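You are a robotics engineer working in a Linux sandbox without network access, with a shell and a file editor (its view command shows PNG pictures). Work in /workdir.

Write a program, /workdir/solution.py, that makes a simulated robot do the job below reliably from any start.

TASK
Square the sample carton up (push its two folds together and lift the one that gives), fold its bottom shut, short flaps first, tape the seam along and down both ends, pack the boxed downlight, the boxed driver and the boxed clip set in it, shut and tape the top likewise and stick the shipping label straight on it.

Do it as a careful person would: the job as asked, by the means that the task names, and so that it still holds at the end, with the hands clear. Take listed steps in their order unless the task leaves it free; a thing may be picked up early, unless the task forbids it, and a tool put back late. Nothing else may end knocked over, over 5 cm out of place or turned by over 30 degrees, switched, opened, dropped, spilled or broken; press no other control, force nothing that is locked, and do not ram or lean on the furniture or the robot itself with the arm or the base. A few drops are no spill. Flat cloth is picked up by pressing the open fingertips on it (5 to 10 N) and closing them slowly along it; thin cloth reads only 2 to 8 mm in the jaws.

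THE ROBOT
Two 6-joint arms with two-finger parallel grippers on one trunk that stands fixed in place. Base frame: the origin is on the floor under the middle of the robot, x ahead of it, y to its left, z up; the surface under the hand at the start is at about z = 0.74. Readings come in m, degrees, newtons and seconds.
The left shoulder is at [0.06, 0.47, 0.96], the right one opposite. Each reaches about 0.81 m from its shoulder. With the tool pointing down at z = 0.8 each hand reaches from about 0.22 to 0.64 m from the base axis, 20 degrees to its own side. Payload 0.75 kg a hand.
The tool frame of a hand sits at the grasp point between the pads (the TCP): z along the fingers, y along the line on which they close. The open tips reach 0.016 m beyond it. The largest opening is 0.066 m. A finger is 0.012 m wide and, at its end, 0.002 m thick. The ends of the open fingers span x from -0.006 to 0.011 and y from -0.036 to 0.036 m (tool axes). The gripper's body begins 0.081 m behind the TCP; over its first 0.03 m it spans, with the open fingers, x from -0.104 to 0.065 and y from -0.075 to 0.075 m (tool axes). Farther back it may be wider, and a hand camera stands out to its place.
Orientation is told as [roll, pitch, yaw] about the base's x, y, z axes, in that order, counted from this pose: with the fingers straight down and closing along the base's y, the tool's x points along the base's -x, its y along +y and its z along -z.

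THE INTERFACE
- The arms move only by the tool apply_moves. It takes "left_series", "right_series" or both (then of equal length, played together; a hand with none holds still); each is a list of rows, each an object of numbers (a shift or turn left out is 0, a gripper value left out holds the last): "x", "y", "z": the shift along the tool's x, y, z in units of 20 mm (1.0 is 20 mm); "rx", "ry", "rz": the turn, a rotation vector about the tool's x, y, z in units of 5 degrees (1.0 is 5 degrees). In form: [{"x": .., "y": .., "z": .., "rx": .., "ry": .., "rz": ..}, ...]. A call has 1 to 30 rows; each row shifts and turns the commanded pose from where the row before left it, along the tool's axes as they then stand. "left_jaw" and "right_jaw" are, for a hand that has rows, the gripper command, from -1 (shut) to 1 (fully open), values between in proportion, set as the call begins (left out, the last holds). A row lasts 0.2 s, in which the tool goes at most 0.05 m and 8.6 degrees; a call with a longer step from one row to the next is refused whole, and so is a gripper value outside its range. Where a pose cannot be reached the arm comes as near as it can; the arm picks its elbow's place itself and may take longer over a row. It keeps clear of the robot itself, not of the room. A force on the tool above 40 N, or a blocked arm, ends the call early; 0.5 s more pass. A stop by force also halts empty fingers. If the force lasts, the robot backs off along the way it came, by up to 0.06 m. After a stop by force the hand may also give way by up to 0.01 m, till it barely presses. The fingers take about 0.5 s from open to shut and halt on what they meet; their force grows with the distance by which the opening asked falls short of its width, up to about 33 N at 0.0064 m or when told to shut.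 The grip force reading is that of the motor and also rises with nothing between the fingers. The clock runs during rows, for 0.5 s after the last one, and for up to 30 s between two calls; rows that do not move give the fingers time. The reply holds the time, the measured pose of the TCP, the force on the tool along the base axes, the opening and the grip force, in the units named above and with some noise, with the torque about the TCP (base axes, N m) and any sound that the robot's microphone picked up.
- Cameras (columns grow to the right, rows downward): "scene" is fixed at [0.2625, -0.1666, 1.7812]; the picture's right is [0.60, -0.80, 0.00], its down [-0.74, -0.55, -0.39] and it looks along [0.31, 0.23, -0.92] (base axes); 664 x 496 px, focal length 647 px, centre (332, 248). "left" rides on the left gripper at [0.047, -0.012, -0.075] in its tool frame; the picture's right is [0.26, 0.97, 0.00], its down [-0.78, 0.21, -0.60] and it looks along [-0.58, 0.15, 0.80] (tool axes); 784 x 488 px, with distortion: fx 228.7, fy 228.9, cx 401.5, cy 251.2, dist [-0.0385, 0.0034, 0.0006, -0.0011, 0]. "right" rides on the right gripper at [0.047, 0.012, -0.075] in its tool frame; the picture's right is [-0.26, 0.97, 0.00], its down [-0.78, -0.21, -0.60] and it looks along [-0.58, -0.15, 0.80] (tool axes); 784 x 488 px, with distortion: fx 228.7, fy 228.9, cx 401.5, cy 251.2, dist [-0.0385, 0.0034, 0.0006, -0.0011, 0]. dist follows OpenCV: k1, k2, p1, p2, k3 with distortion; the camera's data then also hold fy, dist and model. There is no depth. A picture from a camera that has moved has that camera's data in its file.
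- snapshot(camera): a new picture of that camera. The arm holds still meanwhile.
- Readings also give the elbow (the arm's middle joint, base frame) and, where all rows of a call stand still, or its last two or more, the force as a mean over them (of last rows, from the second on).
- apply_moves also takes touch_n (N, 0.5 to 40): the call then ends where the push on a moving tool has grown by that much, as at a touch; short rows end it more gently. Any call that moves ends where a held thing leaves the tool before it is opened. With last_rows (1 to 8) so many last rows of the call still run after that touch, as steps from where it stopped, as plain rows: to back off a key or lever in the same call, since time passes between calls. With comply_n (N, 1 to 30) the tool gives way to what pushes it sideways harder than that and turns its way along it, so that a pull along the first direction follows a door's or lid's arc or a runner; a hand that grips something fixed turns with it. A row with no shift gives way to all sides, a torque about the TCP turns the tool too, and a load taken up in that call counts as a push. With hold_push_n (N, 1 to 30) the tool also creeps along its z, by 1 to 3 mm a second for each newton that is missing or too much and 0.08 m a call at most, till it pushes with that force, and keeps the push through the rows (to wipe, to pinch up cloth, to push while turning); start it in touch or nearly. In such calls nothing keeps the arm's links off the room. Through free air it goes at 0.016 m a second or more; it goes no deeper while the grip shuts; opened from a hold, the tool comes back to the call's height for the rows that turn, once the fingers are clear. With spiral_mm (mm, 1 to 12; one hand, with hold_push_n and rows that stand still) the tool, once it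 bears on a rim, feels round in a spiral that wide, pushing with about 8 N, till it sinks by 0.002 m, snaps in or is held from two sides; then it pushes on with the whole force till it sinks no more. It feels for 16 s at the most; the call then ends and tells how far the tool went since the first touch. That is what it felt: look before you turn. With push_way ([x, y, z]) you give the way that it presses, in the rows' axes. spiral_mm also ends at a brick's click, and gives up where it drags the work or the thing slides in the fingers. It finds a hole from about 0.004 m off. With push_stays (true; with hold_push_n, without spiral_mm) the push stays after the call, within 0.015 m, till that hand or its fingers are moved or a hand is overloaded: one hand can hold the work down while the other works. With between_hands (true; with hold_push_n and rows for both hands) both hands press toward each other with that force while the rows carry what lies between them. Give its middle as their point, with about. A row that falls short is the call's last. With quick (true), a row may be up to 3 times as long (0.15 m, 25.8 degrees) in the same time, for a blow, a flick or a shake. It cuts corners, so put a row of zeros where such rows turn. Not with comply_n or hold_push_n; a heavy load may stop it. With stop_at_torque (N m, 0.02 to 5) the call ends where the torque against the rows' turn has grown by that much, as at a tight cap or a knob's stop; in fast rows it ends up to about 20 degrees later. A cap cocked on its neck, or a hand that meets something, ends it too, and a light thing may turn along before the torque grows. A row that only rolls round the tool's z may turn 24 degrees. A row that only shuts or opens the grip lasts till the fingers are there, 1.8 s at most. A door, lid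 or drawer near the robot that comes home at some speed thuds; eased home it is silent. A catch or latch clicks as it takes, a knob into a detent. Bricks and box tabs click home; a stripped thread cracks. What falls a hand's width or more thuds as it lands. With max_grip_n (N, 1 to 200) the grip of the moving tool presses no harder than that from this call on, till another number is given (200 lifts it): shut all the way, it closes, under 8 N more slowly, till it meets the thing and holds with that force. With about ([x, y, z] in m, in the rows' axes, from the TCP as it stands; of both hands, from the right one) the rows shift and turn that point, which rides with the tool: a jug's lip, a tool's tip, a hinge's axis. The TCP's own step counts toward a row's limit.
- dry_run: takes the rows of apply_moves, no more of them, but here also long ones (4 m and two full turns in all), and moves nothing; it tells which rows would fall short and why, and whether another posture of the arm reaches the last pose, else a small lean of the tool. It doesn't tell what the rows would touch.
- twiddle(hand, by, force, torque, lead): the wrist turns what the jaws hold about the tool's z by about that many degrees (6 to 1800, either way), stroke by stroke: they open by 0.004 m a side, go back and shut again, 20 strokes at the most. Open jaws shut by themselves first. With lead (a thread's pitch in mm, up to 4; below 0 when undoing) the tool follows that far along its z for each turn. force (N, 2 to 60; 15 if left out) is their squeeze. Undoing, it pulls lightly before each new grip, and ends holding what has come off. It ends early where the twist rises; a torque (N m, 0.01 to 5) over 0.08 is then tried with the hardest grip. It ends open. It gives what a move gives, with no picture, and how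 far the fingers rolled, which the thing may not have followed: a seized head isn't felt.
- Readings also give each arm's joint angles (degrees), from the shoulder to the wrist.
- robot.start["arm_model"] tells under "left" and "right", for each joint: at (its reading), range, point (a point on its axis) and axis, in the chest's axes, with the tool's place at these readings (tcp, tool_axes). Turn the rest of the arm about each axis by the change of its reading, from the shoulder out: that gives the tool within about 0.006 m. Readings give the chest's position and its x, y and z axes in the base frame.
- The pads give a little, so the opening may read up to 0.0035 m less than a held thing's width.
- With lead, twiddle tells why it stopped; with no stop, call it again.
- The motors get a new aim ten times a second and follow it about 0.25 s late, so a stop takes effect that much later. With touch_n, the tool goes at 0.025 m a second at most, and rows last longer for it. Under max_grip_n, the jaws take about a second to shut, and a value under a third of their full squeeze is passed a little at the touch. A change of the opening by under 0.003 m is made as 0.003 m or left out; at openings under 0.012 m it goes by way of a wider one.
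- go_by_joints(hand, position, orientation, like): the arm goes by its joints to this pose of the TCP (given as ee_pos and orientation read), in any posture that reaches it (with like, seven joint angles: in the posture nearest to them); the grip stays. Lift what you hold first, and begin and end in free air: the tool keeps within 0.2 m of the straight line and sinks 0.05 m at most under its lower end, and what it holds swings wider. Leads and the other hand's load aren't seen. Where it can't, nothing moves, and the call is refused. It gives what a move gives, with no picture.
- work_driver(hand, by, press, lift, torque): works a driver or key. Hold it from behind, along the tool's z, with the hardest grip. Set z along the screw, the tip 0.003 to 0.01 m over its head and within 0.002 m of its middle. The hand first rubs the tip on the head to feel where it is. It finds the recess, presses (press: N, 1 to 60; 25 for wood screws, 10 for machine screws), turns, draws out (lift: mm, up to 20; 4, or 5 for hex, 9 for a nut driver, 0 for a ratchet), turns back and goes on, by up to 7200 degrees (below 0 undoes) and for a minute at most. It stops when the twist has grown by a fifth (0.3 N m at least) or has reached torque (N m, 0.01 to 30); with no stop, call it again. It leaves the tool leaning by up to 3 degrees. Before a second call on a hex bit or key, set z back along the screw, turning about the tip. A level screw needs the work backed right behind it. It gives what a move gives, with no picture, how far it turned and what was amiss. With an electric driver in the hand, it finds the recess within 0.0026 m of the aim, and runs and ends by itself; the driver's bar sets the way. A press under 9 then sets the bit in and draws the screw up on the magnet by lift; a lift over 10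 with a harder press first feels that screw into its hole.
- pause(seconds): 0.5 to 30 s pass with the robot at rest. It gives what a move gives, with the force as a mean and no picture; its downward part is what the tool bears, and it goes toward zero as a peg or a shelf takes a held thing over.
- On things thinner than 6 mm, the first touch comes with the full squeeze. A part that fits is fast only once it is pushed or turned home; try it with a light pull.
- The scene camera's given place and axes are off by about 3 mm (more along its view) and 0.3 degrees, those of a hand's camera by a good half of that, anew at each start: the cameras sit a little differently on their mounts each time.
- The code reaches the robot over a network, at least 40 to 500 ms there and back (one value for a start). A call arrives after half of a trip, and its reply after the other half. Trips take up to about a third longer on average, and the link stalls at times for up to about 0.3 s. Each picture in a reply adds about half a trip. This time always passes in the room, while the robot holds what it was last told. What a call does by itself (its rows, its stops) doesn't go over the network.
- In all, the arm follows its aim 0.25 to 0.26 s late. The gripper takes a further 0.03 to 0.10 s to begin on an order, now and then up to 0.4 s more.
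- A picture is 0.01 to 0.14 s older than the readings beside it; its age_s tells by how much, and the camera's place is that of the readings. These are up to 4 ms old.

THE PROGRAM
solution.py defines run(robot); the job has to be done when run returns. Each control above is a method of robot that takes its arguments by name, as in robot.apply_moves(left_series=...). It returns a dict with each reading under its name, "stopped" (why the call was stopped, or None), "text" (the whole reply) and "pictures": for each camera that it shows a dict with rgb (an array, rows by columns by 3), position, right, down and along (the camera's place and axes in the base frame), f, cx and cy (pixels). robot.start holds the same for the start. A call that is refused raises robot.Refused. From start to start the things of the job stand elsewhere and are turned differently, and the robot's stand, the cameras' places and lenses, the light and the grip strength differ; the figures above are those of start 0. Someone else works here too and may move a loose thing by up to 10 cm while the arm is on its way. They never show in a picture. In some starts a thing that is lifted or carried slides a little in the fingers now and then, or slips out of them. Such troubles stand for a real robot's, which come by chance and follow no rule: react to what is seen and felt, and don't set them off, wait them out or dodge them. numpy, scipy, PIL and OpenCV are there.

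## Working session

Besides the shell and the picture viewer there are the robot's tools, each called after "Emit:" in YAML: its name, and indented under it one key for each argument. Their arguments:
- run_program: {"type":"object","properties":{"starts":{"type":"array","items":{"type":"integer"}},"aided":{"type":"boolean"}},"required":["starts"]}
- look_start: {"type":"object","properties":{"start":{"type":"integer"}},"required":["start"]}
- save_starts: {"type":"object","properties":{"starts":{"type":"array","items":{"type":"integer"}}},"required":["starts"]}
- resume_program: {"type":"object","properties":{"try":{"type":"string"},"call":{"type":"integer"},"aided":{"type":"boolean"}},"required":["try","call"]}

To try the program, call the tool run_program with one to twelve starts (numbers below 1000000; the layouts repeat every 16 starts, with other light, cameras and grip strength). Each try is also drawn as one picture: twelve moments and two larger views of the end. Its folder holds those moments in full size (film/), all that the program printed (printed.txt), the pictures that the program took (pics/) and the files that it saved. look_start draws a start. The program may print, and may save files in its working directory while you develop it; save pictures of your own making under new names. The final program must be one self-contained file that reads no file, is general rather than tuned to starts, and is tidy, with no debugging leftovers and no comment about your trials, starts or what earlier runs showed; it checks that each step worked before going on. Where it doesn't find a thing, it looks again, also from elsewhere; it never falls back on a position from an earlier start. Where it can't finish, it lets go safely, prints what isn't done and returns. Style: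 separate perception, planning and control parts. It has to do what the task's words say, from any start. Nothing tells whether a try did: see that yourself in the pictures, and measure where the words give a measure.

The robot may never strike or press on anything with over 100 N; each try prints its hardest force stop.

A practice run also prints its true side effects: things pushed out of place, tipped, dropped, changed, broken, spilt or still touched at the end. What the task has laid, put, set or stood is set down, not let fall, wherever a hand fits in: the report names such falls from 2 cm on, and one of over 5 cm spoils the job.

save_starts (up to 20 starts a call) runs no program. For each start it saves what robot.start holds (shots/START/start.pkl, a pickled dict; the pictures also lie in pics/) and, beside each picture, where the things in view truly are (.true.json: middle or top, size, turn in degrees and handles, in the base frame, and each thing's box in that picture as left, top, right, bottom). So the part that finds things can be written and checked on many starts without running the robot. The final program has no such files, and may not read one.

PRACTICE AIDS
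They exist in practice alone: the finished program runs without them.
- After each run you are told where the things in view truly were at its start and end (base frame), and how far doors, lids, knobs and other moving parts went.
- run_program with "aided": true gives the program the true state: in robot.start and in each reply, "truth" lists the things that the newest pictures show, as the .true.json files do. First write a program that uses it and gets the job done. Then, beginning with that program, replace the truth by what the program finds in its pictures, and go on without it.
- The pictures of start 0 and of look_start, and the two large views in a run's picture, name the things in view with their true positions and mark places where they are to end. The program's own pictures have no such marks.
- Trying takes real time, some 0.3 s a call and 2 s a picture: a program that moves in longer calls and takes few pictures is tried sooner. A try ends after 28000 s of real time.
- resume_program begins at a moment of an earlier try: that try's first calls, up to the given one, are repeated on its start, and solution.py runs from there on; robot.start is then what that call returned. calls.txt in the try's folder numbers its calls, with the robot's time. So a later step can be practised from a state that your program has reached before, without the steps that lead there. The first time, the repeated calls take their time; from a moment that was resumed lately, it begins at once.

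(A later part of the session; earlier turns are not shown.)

```bash
cd /workdir; wc -l dev/src/*.py; cat dev/src/60_job.py
```

```text
   214 dev/src/10_geometry.py
   215 dev/src/20_shapes.py
   529 dev/src/30_perception.py
    63 dev/src/40_planning.py
   176 dev/src/42_plan_room.py
   130 dev/src/44_plan_carton.py
    86 dev/src/46_plan_flaps.py
    94 dev/src/47_plan_tape.py
    67 dev/src/48_plan_packing.py
    72 dev/src/49_plan_label.py
   238 dev/src/50_control.py
   625 dev/src/60_job.py
  2509 total


# ======================================================================================
# The job
# ======================================================================================

def columns(pairs):
    """Pairs of frames as the paths of the two hands."""
    return dict(zip(HANDS, map(list, zip(*pairs))))


def placed(frame, pairs):
    return columns([(frame @ left, frame @ right) for left, right in pairs])


class Job:
    """The steps of the job, and what is known of the things."""

    def __init__(self, robot):
        self.rig = Rig(robot)
        self.left, self.right = self.rig.left, self.rig.right
        self.carton = self.scene = self.work = self.hang = None

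    def steps(self):
        return [self.learn_arms, self.make_room, self.square_up, self.stand_up, self.shut_bottom, self.tape_seam,
                self.turn_over, self.pack, self.fold_top_short_flaps, self.fold_long_flaps, self.tape_seam,
                self.stick_label]

    # ---- getting about

    def park(self, *hands):
        """Takes the hands up and out to their own sides."""
        for hand in hands:
            arm = self.rig.arms[hand]
            home = self.rig.calibration.true_tcp(hand, PARKED) @ arm.tool
            raised = arm.aim.pushing().shifted(Z * max(0.0, 1.06 - arm.aim.origin[2]))
            aside = raised.shifted((home.origin - raised.origin) * [0.5, 0.7, 0])
            paths = ([raised, home], [home]) if arm.planned[4] > 0 else ([raised, aside], [aside], [raised])
            for path in paths:
                if arm.can_follow(path):
                    self.rig.move(**{hand: path}, speed=0.24)
                    break
            self.rig.swing(hand, PARKED)

    def approach(self, hand, path, opening=None):
        """Takes a hand to the first frame of a path, high in free air, in a posture that suits all of it."""
        arm, jaws = self.rig.arms[hand], None if opening is None else {hand: opening}
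        top = max(arm.aim.origin[2], path[0].origin[2])
        way = [frame.pushing().shifted(Z * (top - frame.origin[2])) for frame in (arm.aim, path[0])]
        if not arm.can_follow(way + path):
            self.park(hand)
            way = [path[0]]
            if not arm.can_follow(path):
                self.rig.swing(hand, arm.posture_for(path))
        self.rig.move(**{hand: way + path[:1]}, speed=0.24, jaws=jaws)

    # ---- looking

    def see_flat_carton(self):
        place = find_flat_carton([self.rig.look("scene")], np.r_[self.carton.frame.origin[:2], self.carton.frame.yaw])
        if place is None:
            raise Trouble("the flat carton is not to be seen")
        self.carton = flat_carton(*place)
        DEV.carton(self, "flat")  #dev
        return place

    def see_carton(self, make, guesses, spread, cameras=("scene",)):
        """Looks for the carton near where it may be, and takes the best fit as its state."""
        views = [self.rig.look(camera) for camera in cameras]
        fit = max((fit_carton(views, make, numbers, spread, make(*numbers).frame.origin[2], self.scene.obstacles())
                   for numbers in guesses), key=lambda fit: fit.merit)
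        self.carton = make(*fit.numbers)
        DEV.carton(self, "seen %d/%d doubt %s" % (fit.matched, fit.expected, fit.doubt[:4] * [1000, 1000, 1, 1]))  #dev

    def see_lying_carton(self, corners):
        ground = self.carton.ground
        self.see_carton(lying_carton, [[*ground.origin[:2], ground.yaw + 90, corner] for corner in corners], [12])

    def see_upright_carton(self, expected, cameras=("scene",), flaps=8.0):
        def make(x, y, yaw, corner, *upper):
            return upright_carton(x, y, yaw, corner, upper, expected.lower[0] > 45)

        numbers = [*expected.frame.origin[:2], expected.frame.yaw % 360, expected.corner, *expected.upper]
        self.see_carton(make, [numbers], [3] + [flaps] * 4, cameras)

    def see_box(self, name, cameras=("scene", "left")):
        known = self.scene.boxes[name]
        box = find_box([self.rig.look(camera) for camera in cameras], name,
                       np.r_[known.frame.origin[:2], known.frame.yaw], known.floor)
        if box is None:
            raise Trouble(f"the {name} is not to be seen")
        box.frame = box.frame.turned(turn(Z, 180 * (box.frame.axes[:, 0] @ known.frame.axes[:, 0] < 0)))
        self.scene.boxes[name] = box
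        DEV.things("est %s %.0f" % ((box.frame.origin * 1000).round(), box.frame.yaw), name)  #dev
        return box

    def see_gun(self):
        known = self.scene.gun
        gun = find_gun([self.rig.look("scene"), self.rig.look("right")], np.r_[known.origin[:2], known.yaw])
        if gun is None:
            raise Trouble("the tape gun is not to be seen")
        DEV.things("est %s %.0f" % ((gun.origin * 1000).round(), gun.yaw), "gun")  #dev
        self.scene.gun = gun
        return gun

    def see_held_gun(self):
        """Looks how the gun hangs in the hand, and makes its roller the tool."""
        arm = self.right
        fit = fit_held_gun(self.rig.look("right"), self.rig.look("scene"), arm.tcp @ GUN_GRIP.inverse(), self.hang)
        DEV.log("   in hand", fit.numbers * [1e3, 1e3, 1e3, 1, 1, 1], fit.matched, fit.expected)  #dev
        if fit.share < 0.33:
            raise Trouble("the tape gun is not to be seen in the hand")
        self.hang, arm.tool = fit.numbers, gun_as_tool(fit.numbers)

    # ---- the steps

    def learn_arms(self):
        """Finds out where the hands truly are from many views of the flat carton, and finds the things."""
        rig = self.rig
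        for hand in HANDS:
            rig.swing(hand, PARKED)
        views = [rig.look("scene")]
        place = find_flat_carton(views)
        for hand in HANDS:
            for pose in calibration_tour(hand, np.r_[place[:2], TABLE]):
                if rig.arms[hand].can_follow([pose]):
                    rig.move(**{hand: [pose]}, speed=0.24, jaws={hand: WIDEST})
                    views.append(rig.look(hand))
            self.park(hand)
        place, shares = calibrate(rig.calibration, views, place)
        DEV.log("cal", place * [1000, 1000, 1], "%.2f" % min(shares), *[rig.calibration.of_arm(h)[0] for h in HANDS])  #dev
        self.carton = flat_carton(*place)
        DEV.carton(self, "flat")  #dev
        self.scene = Scene(*find_table(views), find_label(views), find_gun(views),
                           {name: find_box(views, name) for name in BOX_SIZES})
        DEV.log("table", self.scene.front, self.scene.left, self.scene.leaflet.origin * 1000)  #dev

    def make_room(self):
        """Sets the boxes aside and slides the flat carton to where both arms can open it."""
        self.work = choose_work_place(self.scene)
        start, goal = np.r_[self.carton.frame.origin[:2], self.carton.frame.yaw], choose_flat_place(self.scene, self.work)
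        zone = work_zone(self.scene, [start, (start + goal) / 2, goal])
        astray = [name for name, box in self.scene.boxes.items()
                  if zone.distance(box.solids().skin()).min() < 0 or not is_handy(self.scene, name, box)]
        while astray:
            moved = next((name for name in astray if self.set_aside(name, zone)), None)
            if moved:
                astray.remove(moved)
            elif not any(self.hand_over(name) or self.draw_in(name) for name in astray):
                raise Trouble(f"the {astray[0]} cannot be set aside")
        self.park("left")
        start = self.see_flat_carton()
        if norm((start - goal) / [0.012, 0.015, 5]) > 1:
            self.slide_flat_carton(start, goal)

    def set_aside(self, name, zone):
        """Sets a box outside the zone with the left hand, if that can be done."""
        obstacles = self.scene.obstacles(but=name)
        plan = plan_transfer("left", self.scene.boxes[name], storage_places(self.scene, name, zone), obstacles)
        if plan:
            self.transfer("left", name, *plan)
        return plan is not None

    def hand_over(self, name):
        """Has the right hand lay a box on the flat carton for the left one, if that can be done."""
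        box, (x, y, _) = self.scene.boxes[name], self.carton.ground.at([-0.02, 0.0, 0.0])
        spots = [lying_box(box.size, x, y, box.frame.yaw + turned, TABLE + 0.011) for turned in (0, 30, -30, 60, -60)]
        plan = plan_transfer("right", box, spots, self.scene.obstacles(but=name)) if box.floor < TABLE + 0.005 else None
        if plan:
            self.park("left")
            self.transfer("right", name, *plan)
            self.park("right")
        return plan is not None

    def draw_in(self, name):
        """Draws a far box nearer with a fingertip on its top, if that can be done."""
        box = self.scene.boxes[name]
        plan = plan_drawing_in(box, self.scene.obstacles(but=name))
        if plan:
            tips, pull = plan
            self.approach("left", [hover_over(tips).pushing(), tips], WIDEST)
            self.rig.move(left=[tips.shifted(0.008 * Z).pushing()], settle=True)
            tips = tips.shifted(-Z * self.rig.press(-Z, left=tips)["left"])
            DEV.hands(self, "on " + name)  #dev
            self.rig.move(left=[tips.shifted(pull)], speed=0.03)
            DEV.hands(self, "drawn")  #dev
            self.rig.move(left=[hover_over(tips.shifted(pull)).pushing()])
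            self.scene.boxes[name] = Box(box.frame.shifted(pull), box.size)
            if norm(self.see_box(name).frame.origin - box.frame.origin) < 0.01:
                raise Trouble(f"the {name} does not come nearer")
        return plan is not None

    def transfer(self, hand, name, grip, spot):
        """Carries a box to a spot and sets it down."""
        self.pick_box(hand, name, grip)
        tips = spot.frame @ aligned(grip)
        way = carrying(hand, self.rig.arms[hand].aim, hover_over(tips))
        self.rig.move(**{hand: way + [tips.shifted(0.015 * Z)]}, settle=True)
        self.rig.move(**{hand: [tips.shifted(0.001 * Z)]}, speed=0.04)
        self.rig.grip(hand, WIDEST)
        self.scene.boxes[name], self.rig.arms[hand].load = spot, None
        self.rig.move(**{hand: [hover_over(tips)]})
        self.see_box(name, ("scene", hand))

    def pick_box(self, hand, name, grip):
        rig = self.rig
        tips = self.scene.boxes[name].frame @ grip
        self.approach(hand, [hover_over(tips), tips], WIDEST)
        box = self.see_box(name, ("scene", hand))
        tips = box.frame @ grip
        rig.move(**{hand: [hover_over(tips), tips.shifted(-0.035 * tips.axes[:, 2])]}, settle=True)
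        rig.move(**{hand: [tips]}, speed=0.06, settle=True)
        DEV.hands(self, "at " + name)  #dev
        rig.grip(hand, 0.0)
        rig.arms[hand].load = name
        rig.move(**{hand: [hover_over(tips)]})
        DEV.hands(self, "has " + name)  #dev
        if abs(rig.arms[hand].opening - box.size[1]) > 0.006:
            raise Trouble(f"the {name} is not in the hand")

    def slide_flat_carton(self, start, goal):
        """Presses on the flat carton near its folds and slides it."""
        def pressing(place, up, force):
            frame = standing(*place[:2], TABLE + 0.012 + up, place[2] - 90)
            return [frame @ Frame(spot, turn(X, lean) @ DOWN, -force * Z)
                    for spot, lean in (([-0.045, 0.175, 0], -6), ([0.0, -0.11, 0], 0))]

        course = [pressing(place, 0, 8) for place in [start] + plan_slide(self.scene, start, goal)]
        above = [pressing(start, 0.08, 0), pressing(start, 0.01, 0)]
        for hand, path in columns(above + course).items():
            self.approach(hand, path, 0.0)
        self.rig.move(**columns(above[1:]), settle=True)
        lower = self.rig.press(-Z, **dict(zip(HANDS, course[0])))
        DEV.hands(self, "press %s" % lower)  #dev
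        self.rig.move(**{hand: [tips.shifted(-lower[hand] * Z) for tips in path]
                         for hand, path in columns(course[1:]).items()}, speed=0.04)
        DEV.hands(self, "slid")  #dev
        self.rig.move(**columns([pressing(goal, 0.005, 0), pressing(goal, 0.08, 0)]), speed=0.06)
        self.park(*HANDS)
        self.carton = flat_carton(*goal)
        self.see_flat_carton()

    def square_up(self):
        """Opens the flat carton, and bends it past square for a while so that it springs back to square."""
        for _ in range(5):
            if self.carton.corner > 82:
                return
            if self.carton.corner < 16:
                self.lift_fold()
            else:
                self.overbend()
            self.park(*HANDS)
            self.see_lying_carton((5, 30, 60, 90))
        raise Trouble("the carton does not stay square")

    def lift_fold(self):
        """Pushes the two folds together, lifts the one that gives, and lets it down to where it then rests."""
        rig = self.rig
        near, lift, lower = (placed(self.carton.ground, part) for part in plan_opening())
        for hand in HANDS:
            self.approach(hand, near[hand] + lift[hand], 0.0)
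        rig.move(**{hand: near[hand][1:2] for hand in HANDS}, settle=True)
        rig.move(**{hand: near[hand][2:] for hand in HANDS}, speed=0.04, settle=True)
        rig.move(**lift, speed=0.025)
        DEV.peek(self, "arc")  #dev
        rig.wait(15)
        rig.move(**lower, speed=0.06)

    def overbend(self):
        rig, ground = self.rig, self.carton.ground
        near, lift = (placed(ground, part) for part in plan_straddling(self.carton.corner))
        for hand, opening in zip(HANDS, (0.0, STRADDLE - 0.004)):
            self.approach(hand, near[hand] + lift[hand], opening)
        rig.move(**near, settle=True)
        rig.move(**lift, speed=0.035)
        DEV.peek(self, "square")  #dev
        ground = ground.shifted(ground.axes[:, 1] * ground.local(self.left.pose.origin - self.left.aim.origin + ground.origin)[1])
        tips = ground @ astride_fold(88, 0, (3.5, -14))
        ground = ground.shifted(-Z * (rig.press(-Z, right=tips)["right"] + 0.001))
        DEV.peek(self, "pressed")  #dev
        rig.move(left=[ground @ at_fold(0.2, 0.04, -43), ground @ at_fold(0.3, 0.28, -30)])
        DEV.peek(self, "free")  #dev
        there, back = ([ground @ frame for frame in part] for part in plan_overbend())
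        rig.move(right=there, speed=0.03, jaws={"right": STRADDLE})
        DEV.peek(self, "over")  #dev
        rig.wait(45)
        rig.move(right=back, speed=0.06, jaws={"right": STRADDLE + 0.004})

    def tumble(self, plan):
        rig, paths = self.rig, {hand: plan.paths(hand) for hand in HANDS}
        for hand, opening in zip(HANDS, (WIDEST, 0.0)):
< truncated lines 306-335 >
...3))
        for hand in HANDS:
            self.approach(hand, near[hand] + fold[hand], 0.0)
        rig.move(**near, settle=True)
        rig.move(**fold, speed=0.04)
        DEV.peek(self, "shorts")  #dev
        rig.wait(50)
        rig.move(**away, speed=0.08)
        self.park(*HANDS)

    def drag_carton(self, place, yaw):
        """Pinches a long flap and draws the upright carton over the table."""
        rig, start = self.rig, self.carton.frame
        goal = standing(*place, start.origin[2], yaw)
        path = first_good((plan_drag(start, goal, *pinch) for pinch in PINCHES), self.right.best_spare, 8.0)
        self.approach("right", path, 0.04)
        rig.move(right=path[1:2], speed=0.08, settle=True)
        rig.grip("right", 0.0)
        rig.move(right=path[1:-1], speed=0.04)
        DEV.peek(self, "dragged")  #dev
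        rig.grip("right", 0.04)
        rig.move(right=path[-1:])
        self.park("right")
        self.see_upright_carton(replace(self.carton, frame=goal))

    def trap_short_flaps(self):
        """Short flaps that stand up would bar the long ones. The right hand holds them down while the
        left one bends its long flap over them, so far that it stays there."""
        rig, frame = self.rig, self.carton.frame
        wedge = [frame @ wedging(z) for z in (0.12, 0.04, -0.032)]
        near = [frame @ pinching_far_flap(0, 0.07).shifted(up * Z) for up in (0.04, 0.0)]
        bend = [frame @ pinching_far_flap(angle) for angle in (0, 10, 20, 30, 42, 53, 64, 75)]
        self.approach("left", near + bend, 0.04)
        self.approach("right", wedge, WIDEST)
        rig.move(left=near[1:], right=wedge[1:2], settle=True)
        rig.move(right=wedge[2:], speed=0.03)
        DEV.peek(self, "wedged")  #dev
        rig.move(left=bend[:1], speed=0.06, settle=True)
        rig.grip("left", 0.0)
        rig.move(left=bend[:5], speed=0.03)
        DEV.peek(self, "trapped")  #dev
        rig.grip("right", 0.03)
        rig.move(right=wedge[1::-1] + [wedge[0].shifted(0.12 * frame.axes[:, 1])], speed=0.08)
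        DEV.peek(self, "out")  #dev
        rig.move(left=bend[5:], speed=0.03)
        DEV.peek(self, "onward")  #dev
        rig.wait(40)
        rig.move(left=bend[:3:-1], speed=0.04)
        rig.grip("left", 0.03)
        rig.move(left=[frame @ pinching_far_flap(42, 0.07)], speed=0.06)
        self.park(*HANDS)
        self.see_upright_carton(replace(self.carton, upper=np.array([87.0, 87, 0, 36])))

    def come_to_flap(self, hand, near, fold):
        near = [self.carton.frame @ tips for tips in near]
        self.approach(hand, near + fold, WIDEST if hand == "left" else 0.0)
        self.rig.move(**{hand: near}, settle=True)

    def fold_long_flaps(self):
        """Folds both long flaps shut, and leaves the left hand holding them."""
        rig = self.rig
        if min(self.carton.upper[SHORT]) < 91:
            self.trap_short_flaps()
            frame = self.carton.frame
            first, pairs = plan_long_flaps_in_turn()
            first, fold = [frame @ tips for tips in first], placed(frame, pairs)
            self.come_to_flap("left", way_to_flap(on_far_flap, 25), first + fold["left"])
            rig.move(left=first + fold["left"][:1], speed=0.03)
            DEV.peek(self, "first")  #dev
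        else:
            frame = self.carton.frame
            fold = placed(frame, plan_long_flaps())
            self.come_to_flap("left", way_to_flap(on_far_flap), fold["left"])
        self.come_to_flap("right", way_to_flap(on_near_flap), fold["right"])
        rig.move(**fold, speed=0.03)
        DEV.peek(self, "longs")  #dev
        rig.press(-Z, left=frame @ holding_seam(13))
        rig.move(right=[self.right.aim.pushing().shifted(frame.axes @ [-0.03, 0.09, 0.09])])
        self.park("right")
        self.see_upright_carton(replace(self.carton, upper=np.full(4, 90.0)), flaps=2.0)
        DEV.hands(self, "held")  #dev

    def turn_over(self):
        self.see_upright_carton(self.carton, flaps=2.0)
        goal = upright_carton(*choose_packing_place(self.scene), 180, closed_below=True)
        self.tumble(plan_flip(self.carton, goal))
        self.see_upright_carton(goal, flaps=3.0)

    def pack(self):
        for name in BOX_SIZES:
            self.pack_box(name)

    def pack_box(self, name):
        rig, box = self.rig, self.scene.boxes[name]
        plan = plan_packing(box, name, self.carton, self.scene.obstacles(but=name) + self.carton.solids())
        if plan is None:
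            raise OutOfReach(f"the {name} cannot be taken so that it goes into the carton")
        grip, turned = plan
        self.pick_box("left", name, grip)
        rig.move(left=[over_carton(self.left.aim)])
        self.see_upright_carton(self.carton, flaps=3.0)
        way_in = plan_way_in(self.carton, berth(self.carton, name, turned) @ grip)
        rig.move(left=carrying("left", self.left.aim, way_in[0]))
        rig.move(left=way_in[1:2], speed=0.06, settle=True)
        DEV.peek(self, "entering")  #dev
        rig.move(left=way_in[2:], speed=0.04)
        DEV.peek(self, "in")  #dev
        rig.grip("left", box.size[1] + 0.007)
        self.left.load = None
        rig.move(left=way_in[2:3], speed=0.05)
        DEV.peek(self, "set", name)  #dev
        if name == "downlight":
            shove = plan_shoving(self.carton, way_in[-1])
            rig.move(left=shove[:1], speed=0.05)
            rig.move(left=shove[1:], speed=0.04, jaws={"left": 0.0})
            DEV.peek(self, "shoved", name)  #dev
            way_in = plan_way_in(self.carton, shove[-1])
        rig.move(left=way_in[1::-1], speed=0.08)
        del self.scene.boxes[name]
        DEV.peek(self, "packed", "boxed", hands=False)  #dev

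    def plan_gun_lift(self):
        def spare(lift):
            path = lift.taking()
            return max((self.right.spare(path, joints) for joints in self.right.postures(path[0])[1:]), default=0.0)

        lifts = (GunLift(self.scene.gun, *lean, sweep) for lean in GUN_LEANS for sweep in GUN_SWEEPS)
        lift = first_good(lifts, spare, 6.0)
        DEV.log("   lift", lift.lean, lift.pitch, lift.sweep, spare(lift))  #dev
        if spare(lift) < 1:
            raise OutOfReach("the tape gun lies out of reach")
        return lift

    def take_gun(self):
        """Takes the gun by its handle, with the wrist flipped; gives the way that it came."""
        rig, arm = self.rig, self.right
        rig.swing("right", arm.postures(self.plan_gun_lift().grip(0.13))[1])
        rig.grip("right", WIDEST)
        self.see_gun()
        lift = self.plan_gun_lift()
        rig.move(right=[lift.grip(0.13), lift.grip(0.06)], settle=True)
        rig.move(right=[lift.grip()], speed=0.06, settle=True)
        rig.grip("right", 0.0)
        self.hang, arm.tool = lift.hang, gun_as_tool(lift.hang, 90)
        arm.load, arm.weight, arm.weight_centre = "tape gun", GUN_WEIGHT, GUN_GRIP.local(GUN_BALANCE)
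        rig.move(right=lift.rollers(), speed=0.1)
        self.see_held_gun()
        return lift

    def put_gun_back(self, lift):
        rig, arm = self.rig, self.right
        self.see_held_gun()
        DEV.gun(self, "back")  #dev
        arm.tool = FINGERTIP
        ways = (replace(lift, sweep=sweep, lean=lift.lean + more).laying(self.hang) for more in (0, 4) for sweep in GUN_SWEEPS)
        path = first_good(ways, arm.spare, 4.0)
        DEV.log("   lay", arm.spare(path))  #dev
        rig.move(right=path[:2], settle=True)
        rig.move(right=path[2:], speed=0.06)
        DEV.peek(self, "down", "gun")  #dev
        arm.load, arm.weight = None, 0.0
        rig.move(right=[arm.aim] * 2)
        rig.grip("right", WIDEST)
        rig.move(right=[arm.aim.shifted(0.13 * Z).turned(turn(lift.gun.axes[:, 0], 6) @ turn(lift.gun.axes[:, 1], -6))])
        DEV.peek(self, "laid", "gun", hands=False)  #dev

    def tape_wall(self, end):
        """Runs the roller along an end wall, and presses harder wherever the tape is not heard to unroll."""
        rig, stops = self.rig, WALL_STOPS[end]
        for drift in WALL_DRIFTS[end]:
            self.see_held_gun()
            frame, pry = self.carton.frame @ Frame(-drift * Y), 9
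            z = min(stops[0], -0.012)
            rig.move(right=[frame @ on_wall(end, z, gap=0.008)], speed=0.05, settle=True)
            DEV.gun(self, "ready")  #dev
            rig.heard.clear()
            rig.move(right=[frame @ on_wall(end, z, 0, 4.5)], speed=0.04)
            for count, z in enumerate(stops, 1):
                for pry in range(pry, 25, 3):
                    rig.move(right=[frame @ on_wall(end, z, pry, 4.5)] * 2, speed=0.03)
                    DEV.gun(self, "z %.0f pry %d" % (z * 1000, pry))  #dev
                    if rig.times_heard("rip") >= count:
                        break
                if not rig.times_heard("rip"):
                    break
                pry = max(pry, 15)
            rig.move(right=[frame @ on_wall(end, z, pry / 3, gap=0.01)], speed=0.05)
            self.see_held_gun()
            if rig.times_heard("rip"):
                return
        raise Trouble("the tape does not take")

    def tape_top(self):
        """Runs the roller along the seam. The left hand gives way to it once the tape holds the flaps."""
        rig, arm, frame = self.rig, self.right, self.carton.frame
        rig.move(right=[frame @ on_top(-END - 0.012, gap=0.012, slope=95), frame @ on_top(0.014 - END, gap=0.012)], speed=0.08)
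        self.see_held_gun()
        rig.move(right=[frame @ on_top(0.014 - END, gap=0.008)], speed=0.05, settle=True)
        DEV.gun(self, "over top")  #dev
        seam = frame.shifted(-Z * rig.press(-Z, right=frame @ on_top(0.014 - END, 9))["right"])
        DEV.gun(self, "on top")  #dev
        rig.move(right=[seam @ on_top(-0.04, 9)], speed=0.03)
        DEV.gun(self, "third")  #dev
        rig.move(left=[frame @ holding_seam(0).shifted([0.01, 0, 0.02]), frame @ holding_aside(up=0.02)], settle=True)
        DEV.peek(self, "left off", hands=False)  #dev
        rig.press(-Z, left=frame @ holding_aside(8))
        rig.move(right=[seam @ on_top(END - 0.04, 9)], speed=0.03)
        height = arm.aim.origin[2]
        self.see_held_gun()
        DEV.gun(self, "near end")  #dev
        seam = seam.shifted(Z * (arm.aim.origin[2] - height))
        rig.move(right=[seam @ on_top(END - 0.002, 9)], speed=0.03)
        DEV.gun(self, "end")  #dev
        rig.move(right=[frame @ on_top(END - 0.002, gap=0.01)], speed=0.05)

    def tape_seam(self):
        """Tapes the shut flaps that the left hand holds: up one end, along the seam and down the other end."""
        rig, frame = self.rig, self.carton.frame
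        lift = self.take_gun()
        rig.move(right=[frame @ on_wall(-1, z, gap=gap) for z, gap in ((0.03, 0.04), (-0.045, 0.015))])
        self.tape_wall(-1)
        self.tape_top()
        rig.move(left=[self.left.aim.pushing(-18 * Z)], speed=0.03)
        rig.move(right=[frame @ on_wall(1, z, gap=gap) for z, gap in ((0.018, 0.0), (0.0, 0.01))], speed=0.08)
        self.tape_wall(1)
        away = [frame @ roller for roller in plan_leaving_seam()]
        rig.move(right=away[:1], speed=0.08)
        DEV.gun(self, "away")  #dev
        rig.move(left=[frame @ holding_aside(up=up) for up in (0.0, 0.06)])
        self.park("left")
        rig.move(right=away[1:])
        self.put_gun_back(lift)
        self.park("right")

    def see_label(self, near, cameras=("scene",)):
        label = find_laid_label([self.rig.look(camera) for camera in cameras], near)
        if label is None:
            raise Trouble("the label is not to be seen")
        DEV.things("est %s %.1f" % ((label.origin * 1000).round(), label.yaw), "shipping")  #dev
        return label

    def take_label(self):
        """Peels the label off its feeder, and makes the hinge of its pinched third the tool."""
        rig, arm = self.rig, self.right
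        grip = plan_label_grip(arm, self.scene, self.carton)
        place = self.carton.frame @ LABEL_PLACE
        take = grip.taking(self.scene.label)
        self.approach("right", take + grip.peeling(self.scene.label) + [frame @ grip.tips for frame in grip.laying(place)], LABEL_OPENING)
        self.scene.label = self.see_label(self.scene.label, ("scene", "right"))
        take = grip.taking(self.scene.label)
        rig.move(right=take[:3], speed=0.1, settle=True)
        rig.move(right=take[3:], speed=0.04, settle=True)
        DEV.peek(self, "at label", "shipping")  #dev
        rig.grip("right", 0.0)
        rig.move(right=grip.peeling(self.scene.label), speed=0.04)
        arm.tool = FINGERTIP @ grip.tips.inverse()
        return grip

    def stick_label(self):
        """Lays the label along the carton's top, beside the seam, and presses it on."""
        rig, arm = self.rig, self.right
        self.see_upright_carton(self.carton, flaps=2.0)
        grip, place = self.take_label(), self.carton.frame @ LABEL_PLACE
        lay = grip.laying(place)
        rig.move(right=lay[:2], speed=0.1, settle=True)
        held = fit_held_label([rig.look("scene")], arm.pose, LABEL_DROOPS)
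        DEV.things("held, goal %s %.1f" % ((place.origin * 1000).round(), place.yaw), "shipping")  #dev
        if held is None:
            raise Trouble("the label is not in the hand")
        arm.tool = arm.tcp.inverse() @ held
        rig.move(right=lay[1:2], speed=0.04, settle=True)
        rig.move(right=lay[2:], speed=0.02)
        DEV.peek(self, "laid", "shipping")  #dev
        arm.tool = FINGERTIP
        self.approach("left", [dabbing(place, THIRD, up=0.08), dabbing(place, THIRD), dabbing(place, -THIRD)], 0.0)
        rig.move(left=[dabbing(place, THIRD, up=0.012)], settle=True)
        place = place.shifted(-Z * rig.press(-Z, left=dabbing(place, THIRD, force=8))["left"])
        DEV.peek(self, "dab", "shipping")  #dev
        self.dab(place, [(0.01, 0.0), (0.028, 0.0)])
        rig.grip("right", 0.012)
        leave = grip.leaving(arm.aim)
        rig.move(right=leave[:2], speed=0.02)
        DEV.peek(self, "out", "shipping")  #dev
        rig.move(right=leave[2:])
        self.park("right")
        self.dab(place, [(x * THIRD, y) for y in (0.0, 0.024, -0.024) for x in (0, -1.1, 1.1)])
        rig.move(left=[self.left.aim.pushing().shifted(0.07 * Z)])
        self.park("left")
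        self.see_upright_carton(self.carton, flaps=2.0)
        label = self.see_label(self.carton.frame @ LABEL_PLACE)
        if abs(wrap(label.yaw - self.carton.frame.yaw, 180)) > 5:
            raise Trouble("the label lies askew")

    def dab(self, label, spots):
        """Presses the left fingertips on one spot of the label after another, and stays on the last."""
        path = [self.left.aim]
        for spot in spots:
            path += [path[-1].pushing().shifted(0.01 * Z), dabbing(label, *spot, up=0.01)] + [dabbing(label, *spot, 8)] * 3
        self.rig.move(left=path[1:], speed=0.04)


def run(robot):
    job = Job(robot)
    for step in job.steps():
        step()
```

```bash
cd /workdir; cat dev/src/50_control.py; cat dev/harness.py
```

```text
# ======================================================================================
# Control
# ======================================================================================

class Arm:
    """One arm: where it truly is, where it is meant to be, and the command that gets it there.

    The joints are springs with friction. A command therefore lies beyond the aim by what they give
    under the arm's weight, the load and the force to exert, plus a trim learnt in free air.
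    """
    STIFFNESS = np.array([88.0, 250.0, 245.0, 58.0, 100.0, 35.0])
    STICTION = np.array([0.23, 0.49, 0.43, 0.11, 0.09, 0.22])
    SAG_AT_WRIST = np.array([0.0, 1.45, 1.25, 0.0, 0.0, 0.0])
    SAG_AT_TCP = np.array([0.0, 0.65, 0.8, 2.4, 1.6, 0.0])

    def __init__(self, hand, calibration, reply):
        self.hand, self.calibration = hand, calibration
        self.tool, self.load, self.weight, self.weight_centre = FINGERTIP, None, 0.0, ZERO
        self.trim, self.heading = np.zeros(6), np.zeros(6)
        self.note(reply)
        self.give_up_aim()

    def note(self, reply):
        """Takes in the readings. The pose is read more finely than the joints, and so refines them."""
        axes = Rotation.from_euler("xyz", reply[self.hand + "_orientation"], degrees=True).as_matrix() @ DOWN
        self.reading = Frame(reply[self.hand + "_ee_pos"], axes)
        joints = np.delete(reply[self.hand + "_joint angles"], 2)
        posture = Posture(self.hand, joints)
        miss = posture.tcp.offset_to(self.reading)
        scale = np.array([1e4] * 3 + [math.degrees(20)] * 3)
        slope = posture.jacobian(posture.tcp.origin) * scale[:, None] * math.radians(1)
        miss = np.r_[miss[:3], np.radians(miss[3:])] * scale
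        self.joints = joints + np.linalg.solve(slope.T @ slope + np.eye(6) / 0.05 ** 2, slope.T @ miss)
        self.opening = reply[self.hand + "_opening"]
        self.force = np.array(reply[self.hand + "_wrist_force"])
        self.torque = np.array(reply[self.hand + "_ft_torque"])

    def give_up_aim(self):
        self.command, self.planned, self.push, self.twist = self.reading, self.joints, ZERO, ZERO

    @property
    def tcp(self):
        return self.calibration.true_tcp(self.hand, self.joints)

    @property
    def pose(self):
        return self.tcp @ self.tool

    @property
    def aim(self):
        return (self.calibration.true_tcp(self.hand, self.planned) @ self.tool).pushing(self.push, self.twist)

    def course(self, frames, start=None, margin=1.0):
        """The joint readings at which the tool stands in each of some closely spaced frames."""
        offsets, foot, _ = self.calibration.of_arm(self.hand)
        tcps = [(frame @ self.tool.inverse()).shifted(-foot) for frame in frames]
        start = self.planned if start is None else start
        return [joints - offsets for joints in trace(self.hand, start + offsets, tcps, margin)]

    def spare(self, frames, start=None):
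        """The least that the joints keep from their stops, and the wrist from straight, along a path."""
        try:
            path = ([self.aim] if start is None else []) + list(frames)
            course = self.course(densify([path], 0.03)[0], start, -30)
            return min(min(joint_margin(joints), abs(joints[4])) for joints in course)
        except OutOfReach:
            return -math.inf

    def can_follow(self, frames, margin=4.0):
        return self.spare(frames) >= margin

    def postures(self, frame):
        """The joint readings that put the tool in a frame: with the wrist bent as usual, and flipped."""
        offsets, foot, _ = self.calibration.of_arm(self.hand)
        return [joints - offsets for joints in joint_solutions(self.hand, (frame @ self.tool.inverse()).shifted(-foot))]

    def best_spare(self, frames):
        return max((self.spare(frames[:1] + frames, joints) for joints in self.postures(frames[0])), default=-math.inf)

    def posture_for(self, frames):
        """The joint readings at the first frame from which the arm follows the rest with most to spare."""
        path = list(frames[:1]) + list(frames)
        options = [(self.spare(path, joints), joints) for joints in self.postures(path[0])]
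        spare, joints = max(options, key=lambda option: option[0], default=(0.0, None))
        DEV.log("   postures", options) if spare < 1 else None  #dev
        if spare < 1:
            raise OutOfReach(f"no posture of the {self.hand} arm suits the path from {np.round(path[0].origin, 2)}")
        return joints

    def springs(self, joints, push, twist):
        """By how much the joints give under the load and while the tool exerts a force and a torque."""
        posture = Posture(self.hand, joints + self.calibration.of_arm(self.hand)[0])
        torque = posture.jacobian((posture.tcp @ self.tool).origin).T @ np.r_[push, twist]
        torque += self.weight * posture.jacobian(posture.tcp.at(self.weight_centre))[2]
        return (np.degrees(torque / self.STIFFNESS) + self.SAG_AT_WRIST * posture.jacobian(posture.wrist)[2]
                + self.SAG_AT_TCP * posture.jacobian(posture.tcp.origin)[2])

    def lead(self, joints, push=ZERO, twist=ZERO):
        """Makes these joints the aim, and gives the joints to command for it."""
        sprung = joints + self.springs(joints, push, twist)
        step = sprung - self.planned - self.springs(self.planned, self.push, self.twist)
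        self.heading = np.where(np.abs(step) > 0.02, np.sign(step), self.heading)
        self.planned, self.push, self.twist = joints, push, twist
        led = sprung + self.STICTION * self.heading + self.trim
        self.led = np.clip(led, *JOINT_RANGES.T)  #dev
        return np.clip(led, *JOINT_RANGES.T)

    def correct(self):
        """Trims away what the arm now misses its aim by. For free air only."""
        miss = self.planned - self.joints
        self.trim = np.clip(self.trim + 0.9 * miss, -2.0, 2.0)
        self.heading = np.where(np.abs(miss) > 0.03, np.sign(miss), self.heading)

    def row(self, command):
        change = Frame().offset_to(self.command.inverse() @ command)
        self.command = command
        return dict(zip(("x", "y", "z", "rx", "ry", "rz"), map(float, change / ([0.02] * 3 + [5.0] * 3))))


class Rig:
    """Both arms and the cameras. All moves are given as true frames of the hands' tools."""
    ROW_TIME, MOST_ROWS = 0.2, 30

    def __init__(self, robot):
        self.robot, self.calibration = robot, Calibration()
        self.arms = {hand: Arm(hand, self.calibration, robot.start) for hand in HANDS}
        self.left, self.right = self.arms.values()
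        self.heard, self.at_rest = [], True

    def call(self, name, **arguments):
        try:
            reply = getattr(self.robot, name)(**arguments)
        except self.robot.Refused as refusal:
            raise OutOfReach(str(refusal)) from refusal
        for arm in self.arms.values():
            arm.note(reply)
        self.at_rest = name == "pause"
        if reply.get("heard"):
            self.heard.append(str(reply["heard"]))
        return reply

    def times_heard(self, sound):
        return sum(heard.count(sound) for heard in self.heard)

    def look(self, camera):
        if not self.at_rest:
            self.wait(0.9)
        picture = self.robot.snapshot(camera=camera)["pictures"][camera]
        view = View(camera, picture, {hand: (arm.joints, arm.opening) for hand, arm in self.arms.items()})
        DEV.saw(self, view)  #dev
        return self.calibration.correct(view)

    def wait(self, seconds):
        while seconds > 0:
            self.call("pause", seconds=min(seconds, 30))
            seconds -= 30

    def move(self, speed=0.15, settle=False, jaws=None, **paths):
        """Takes each named hand's tool through its frames, the hands in step. Jaws are given as openings."""
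        arms = [self.arms[hand] for hand in paths]
        dense = densify([[arm.aim] + list(paths[arm.hand]) for arm in arms], speed * self.ROW_TIME)
        courses = [arm.course(frames) for arm, frames in zip(arms, dense)]
        commands = [[Posture(arm.hand, arm.lead(joints, frame.push, frame.twist)).tcp for joints, frame in zip(course, frames)]
                    for arm, course, frames in zip(arms, courses, dense)]
        self.play(arms, [rest + rest[-1:] * (3 if settle else 1) for rest in commands], jaws or {})
        DEV.moved(self, arms, settle)  #dev
        if settle:
            self.settle(*paths)

    def play(self, arms, commands, jaws):
        """Sends commanded poses as rows. It goes on where only something has slid off a hand that carries nothing."""
        while commands[0]:
            commands, done = densify([[arm.command] + rest for arm, rest in zip(arms, commands)], 0.048, 8.2), self.MOST_ROWS
            series = {arm.hand + "_series": [arm.row(command) for command in rest[:done]] for arm, rest in zip(arms, commands)}
            series.update({hand + "_jaw": 2 * opening / WIDEST - 1 for hand, opening in jaws.items()})
            stop = self.call("apply_moves", **series)["stopped"]
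            slid = stop and re.search(r"row (\d+) \((\w+) hand\): the held thing left", stop)
            if slid and not self.arms[slid[2]].load:
                done = int(slid[1]) - 1
                for arm in arms:
                    arm.command = arm.reading
            else:
                self.check(stop, arms)
            commands = [rest[done:] for rest in commands]

    def check(self, stop, arms):
        if stop:
            for arm in arms:
                arm.give_up_aim()
            raise Trouble(f"a move was stopped: {stop}")

    def settle(self, *hands):
        """Brings hands that stand in free air onto their aims."""
        for most in (0.018, 0.008, 0.008):
            misses = {arm: arm.pose.offset_to(arm.aim) for arm in map(self.arms.get, hands)}
            off = [arm for arm, miss in misses.items() if norm(miss[:3]) > 0.001 or norm(miss[3:]) > 1]
            for arm in off:
                DEV.log("   SETTLE", arm.hand, most, misses[arm][:3] * 1000, arm.force) if norm(misses[arm][:3]) > 0.5 * most else None  #dev
                if norm(misses[arm][:3]) > most:
                    arm.trim = np.zeros(6)
                    raise Trouble(f"the {arm.hand} hand is held up by something")
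                arm.correct()
            if off:
                self.move(**{arm.hand: [arm.aim] * 3 for arm in off})

    def press(self, way, **aims):
        """Brings tools up against surfaces with their aims' forces; gives how much farther that way each one lay."""
        farther = dict.fromkeys(aims, 0.0)
        for _ in range(2):
            self.move(**{hand: [aim.shifted(farther[hand] * way)] * 2 for hand, aim in aims.items()}, speed=0.02)
            farther = {hand: (self.arms[hand].pose.origin - aim.origin) @ way for hand, aim in aims.items()}
        return farther

    def swing(self, hand, joints):
        """Takes an arm to these joint readings by its joints, which may bend the wrist the other way."""
        arm = self.arms[hand]
        arm.trim = np.zeros(6)
        led = arm.lead(np.array(joints, float))
        command = Posture(hand, led).tcp
        orientation = Rotation.from_matrix(command.axes @ DOWN).as_euler("xyz", degrees=True)
        try:
            reply = self.call("go_by_joints", hand=hand, position=command.origin.tolist(),
                              orientation=orientation.tolist(), like=np.insert(led, 2, 0.0).tolist())
        except OutOfReach:
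            arm.planned = arm.joints
            raise
        arm.command = command
        self.check(reply["stopped"], [arm])

    def grip(self, hand, opening, most=None):
        """Sets the jaws and waits for them; gives the opening that they come to."""
        arguments = {hand + "_series": [{}] * (4 if most is None else 7), hand + "_jaw": 2 * opening / WIDEST - 1}
        if most is not None:
            arguments["max_grip_n"] = most
        self.call("apply_moves", **arguments)
        return self.arms[hand].opening
"""Development harness: logs, truth, and job state at step boundaries (for resume_program)."""
import sys,os,pickle,glob,time,traceback,builtins
sys.path.insert(0,'/workdir/dev')
import numpy as np, prog, cmodel
from prog import *
np.set_printoptions(suppress=True,linewidth=220,precision=1)
class Robot:
    def __init__(s,robot,dev): s._r,s._d=robot,dev; s.start=robot.start; s.Refused=robot.Refused
    def __getattr__(s,n):
        f=getattr(s._r,n); d=s._d
        def call(**k):
            d.calls+=1
            try: r=f(**k)
            except s.Refused as e: d.log('REFUSED',n,str(e)[:300]); raise
            d.last=r
            if 'time_s' in r: d.time=r['time_s']
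            if r.get('truth') and r.get('pictures'): d.merge(r['truth'])
            if r.get('heard'): d.log('HEARD',r['heard'])
            if r.get('stopped'): d.log('STOPPED',r['stopped'][:300])
            odd=[l for l in r['text'].split('\n') if not any(w in l.split(':')[0] for w in ('time_s','ee_pos','orientation','force','torque','opening','joint','elbow','chest','heard','stopped'))]
            if odd and n!='snapshot': d.log('TEXT',n,' | '.join(odd)[:400])
            return r
        return call
class Dev:
    def __init__(s): s.calls=0; s.time=0; s.ang={}; s.known={}; s.cp=None; s.views=[]; s.moves=[]; s.gauge=np.zeros(3)
    def log(s,*a):
        with open('log.txt','a') as f: builtins.print('%d/%.0f'%(s.calls,s.time),*a,file=f)
    def merge(s,truth):
        old=s.known.get('sample carton'); s.known.update({t['name']:t for t in truth}); cp=cmodel.cpose(truth,s.ang); new=s.known.get('sample carton')
        if cp is None and s.cp and old and new is not old: cp=(np.array(new['centre']),turn(Z,new.get('yaw',0)-old.get('yaw',0))@s.cp[1],-1)
        s.cp=cp or s.cp
    def saw(s,rig,view):
        s.views.append(dict(call=s.calls,camera=view.camera,truth=s.last.get('truth'),ang=dict(s.ang),cp=s.cp,arms={h:(a.joints,a.opening) for h,a in rig.arms.items()}))
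        view.call=s.calls
        if view.camera in HANDS: a=rig.arms[view.camera]; s.moves.append((a.hand,a.led,a.joints,a.heading,a.planned,norm(a.push)+norm(a.twist)+a.weight,-s.calls,np.r_[a.force,a.torque]))
    def moved(s,rig,arms,settle):
        for a in arms: s.moves.append((a.hand,a.led,a.joints,a.heading,a.planned,norm(a.push)+norm(a.twist)+a.weight,s.calls,np.r_[a.force,a.torque]))
    def true_carton(s):
        """middle, axes (length, width, toward top)"""
        o,R,_=s.cp; th=s.ang.get('th',2); return o+R@np.array([0,-0.085*cos(th),0.00175+0.085*sin(th)]),np.column_stack([R[:,1],R[:,2],R[:,0]])
    def carton(s,job,tag):
        c=getattr(job,'carton',None); t=''
        if c is not None: t='est %s yaw %.1f th %.0f up %s'%((c.frame.origin*1000).round().astype(int),c.frame.yaw%180,c.corner,c.upper.round().astype(int))
        if s.cp:
            m,A=s.true_carton(); t+=' | true %s yaw %.1f top %s %s'%((m*1000).round().astype(int),bearing(A[:,0])%180,(A[:,2]*100).round().astype(int),' '.join('%s=%.0f'%kv for kv in sorted(s.ang.items()) if abs(kv[1])>1.5))
        s.log('C',tag,t)
    def peek(s,job,tag,*keys,cam='scene',hands=True):
        """an extra picture, only to log the truth"""
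        job.rig.look(cam); s.carton(job,tag) if not keys else s.things(tag,*keys)
        if hands: s.hands(job)
    def hands(s,job,tag=''):
        s.log('   ',tag,*['%s %s miss %s F %s op %.0f q %s |'%(h[0],(a.pose.origin*1000).round().astype(int),(a.aim.offset_to(a.pose)*[1e3,1e3,1e3,1,1,1]).round().astype(int),a.force.round().astype(int),a.opening*1000,a.joints.round().astype(int)) for h,a in job.rig.arms.items() if norm(a.planned-PARKED)>5])
    def springs(s,a):
        P=Posture(a.hand,a.joints); t=-P.jacobian(P.tcp.origin).T@np.r_[a.force,a.torque]; d=a.led-a.joints-a.springs(a.joints,ZERO,ZERO)
        s.log('   K',a.hand[0],'F',a.force,'tau',t,'dq',d,'K',(t/np.radians(d)).round())
    def gun(s,job,tag,cams=('scene',)):
        """true roller and true in-hand turn against what the program believes, in the carton's frame"""
        for c in cams: job.rig.look(c)
        a=job.right; t=s.known['red tape gun']; G=a.pose@Frame(-ROLLER); c=np.array(t['centre']); d=unit(np.array(t['handles'][0])-c); w=np.degrees(cross(unit(G.axes@[-0.094,-0.017,0]),d))
        R=spin(w)@G.axes; m,A=s.true_carton(); F=standing(*m,job.carton.frame.yaw+wrap(bearing(A[:,0])-job.carton.frame.yaw,180)); E=job.carton.frame
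        s.log('G',tag,'true',(1000*(F.local(c+R@ROLLER)-LID*Z)).round().astype(int),'est',(1000*(E.local(a.pose.origin)-LID*Z)).round().astype(int),'aim',(1000*(E.local(a.aim.origin)-LID*Z)).round().astype(int),'turn',w@G.axes,'F',(a.force@E.axes).round().astype(int),'tw %.2f op %.1f'%(a.torque@a.tcp.axes[:,2],a.opening*1000),'box',(m*1000).round().astype(int),'%.0f'%F.yaw,'q',a.joints.round().astype(int))
    def things(s,tag,*keys):
        s.log('T',tag,*['%s %s yaw %s tilt %s'%(n,(np.array(t.get('centre',t.get('top')))*1000).round().astype(int),t.get('yaw'),t.get('tilt')) for n,t in s.known.items() if any(k in n for k in keys)])
    def key(s,r): return np.r_[r['time_s'],r['left_ee_pos'],r['right_ee_pos']]
    def mark(s,job,index,name):
        job.rig.call('pause',seconds=0.5); robot=job.rig.robot; job.rig.robot=None
        pickle.dump((job,index,{k:v for k,v in s.__dict__.items() if k not in('last','views','moves')}),open('/workdir/dev/state/%s.pkl'%'_'.join('%.4f'%v for v in s.key(s.last)),'wb'))
        job.rig.robot=robot; s.log('=== MARK before',name)
    def resume(s,start):
        best=None
        for f in sorted(glob.glob('/workdir/dev/state/*.pkl'),key=os.path.getmtime):
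            d=np.abs(np.array([float(v) for v in os.path.basename(f)[:-4].split('_')])-s.key(start)); e=d[0]/1.0+d[1:].max()/0.002
            if d[0]<5 and (best is None or e<=best[0]+0.02): best=(e,f)
        job,index,d=pickle.load(open(best[1],'rb')); s.__dict__.update(d); s.log('RESUMED %.2f'%best[0]); return job,index
def run(robot,until=None,extra=None,skip=False):
    dev=prog.DEV=Dev(); t0=time.time(); wrapped=Robot(robot,dev)
    if robot.start.get('truth'): dev.merge(robot.start['truth'])
    if robot.start['time_s']>0: job,index=dev.resume(robot.start); job.rig.robot=wrapped
    else: job,index=Job(wrapped),0
    first=index
    try:
        while not skip and index<len(job.steps()):
            step=job.steps()[index]
            if step.__name__==until: break
            step(); index+=1
            dev.mark(job,index,job.steps()[index].__name__ if index<len(job.steps()) else 'end')
        if extra: extra(job,dev,lambda name:dev.mark(job,index,name))
    except Exception: dev.log('EXC',''.join(traceback.format_exc().splitlines(True)[-9:]))
    job.rig.robot=None
    pickle.dump(dict(job=job,views=dev.views,moves=dev.moves),open('dev.pkl','wb'))
    dev.log('END real %.0f s'%(time.time()-t0))
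```

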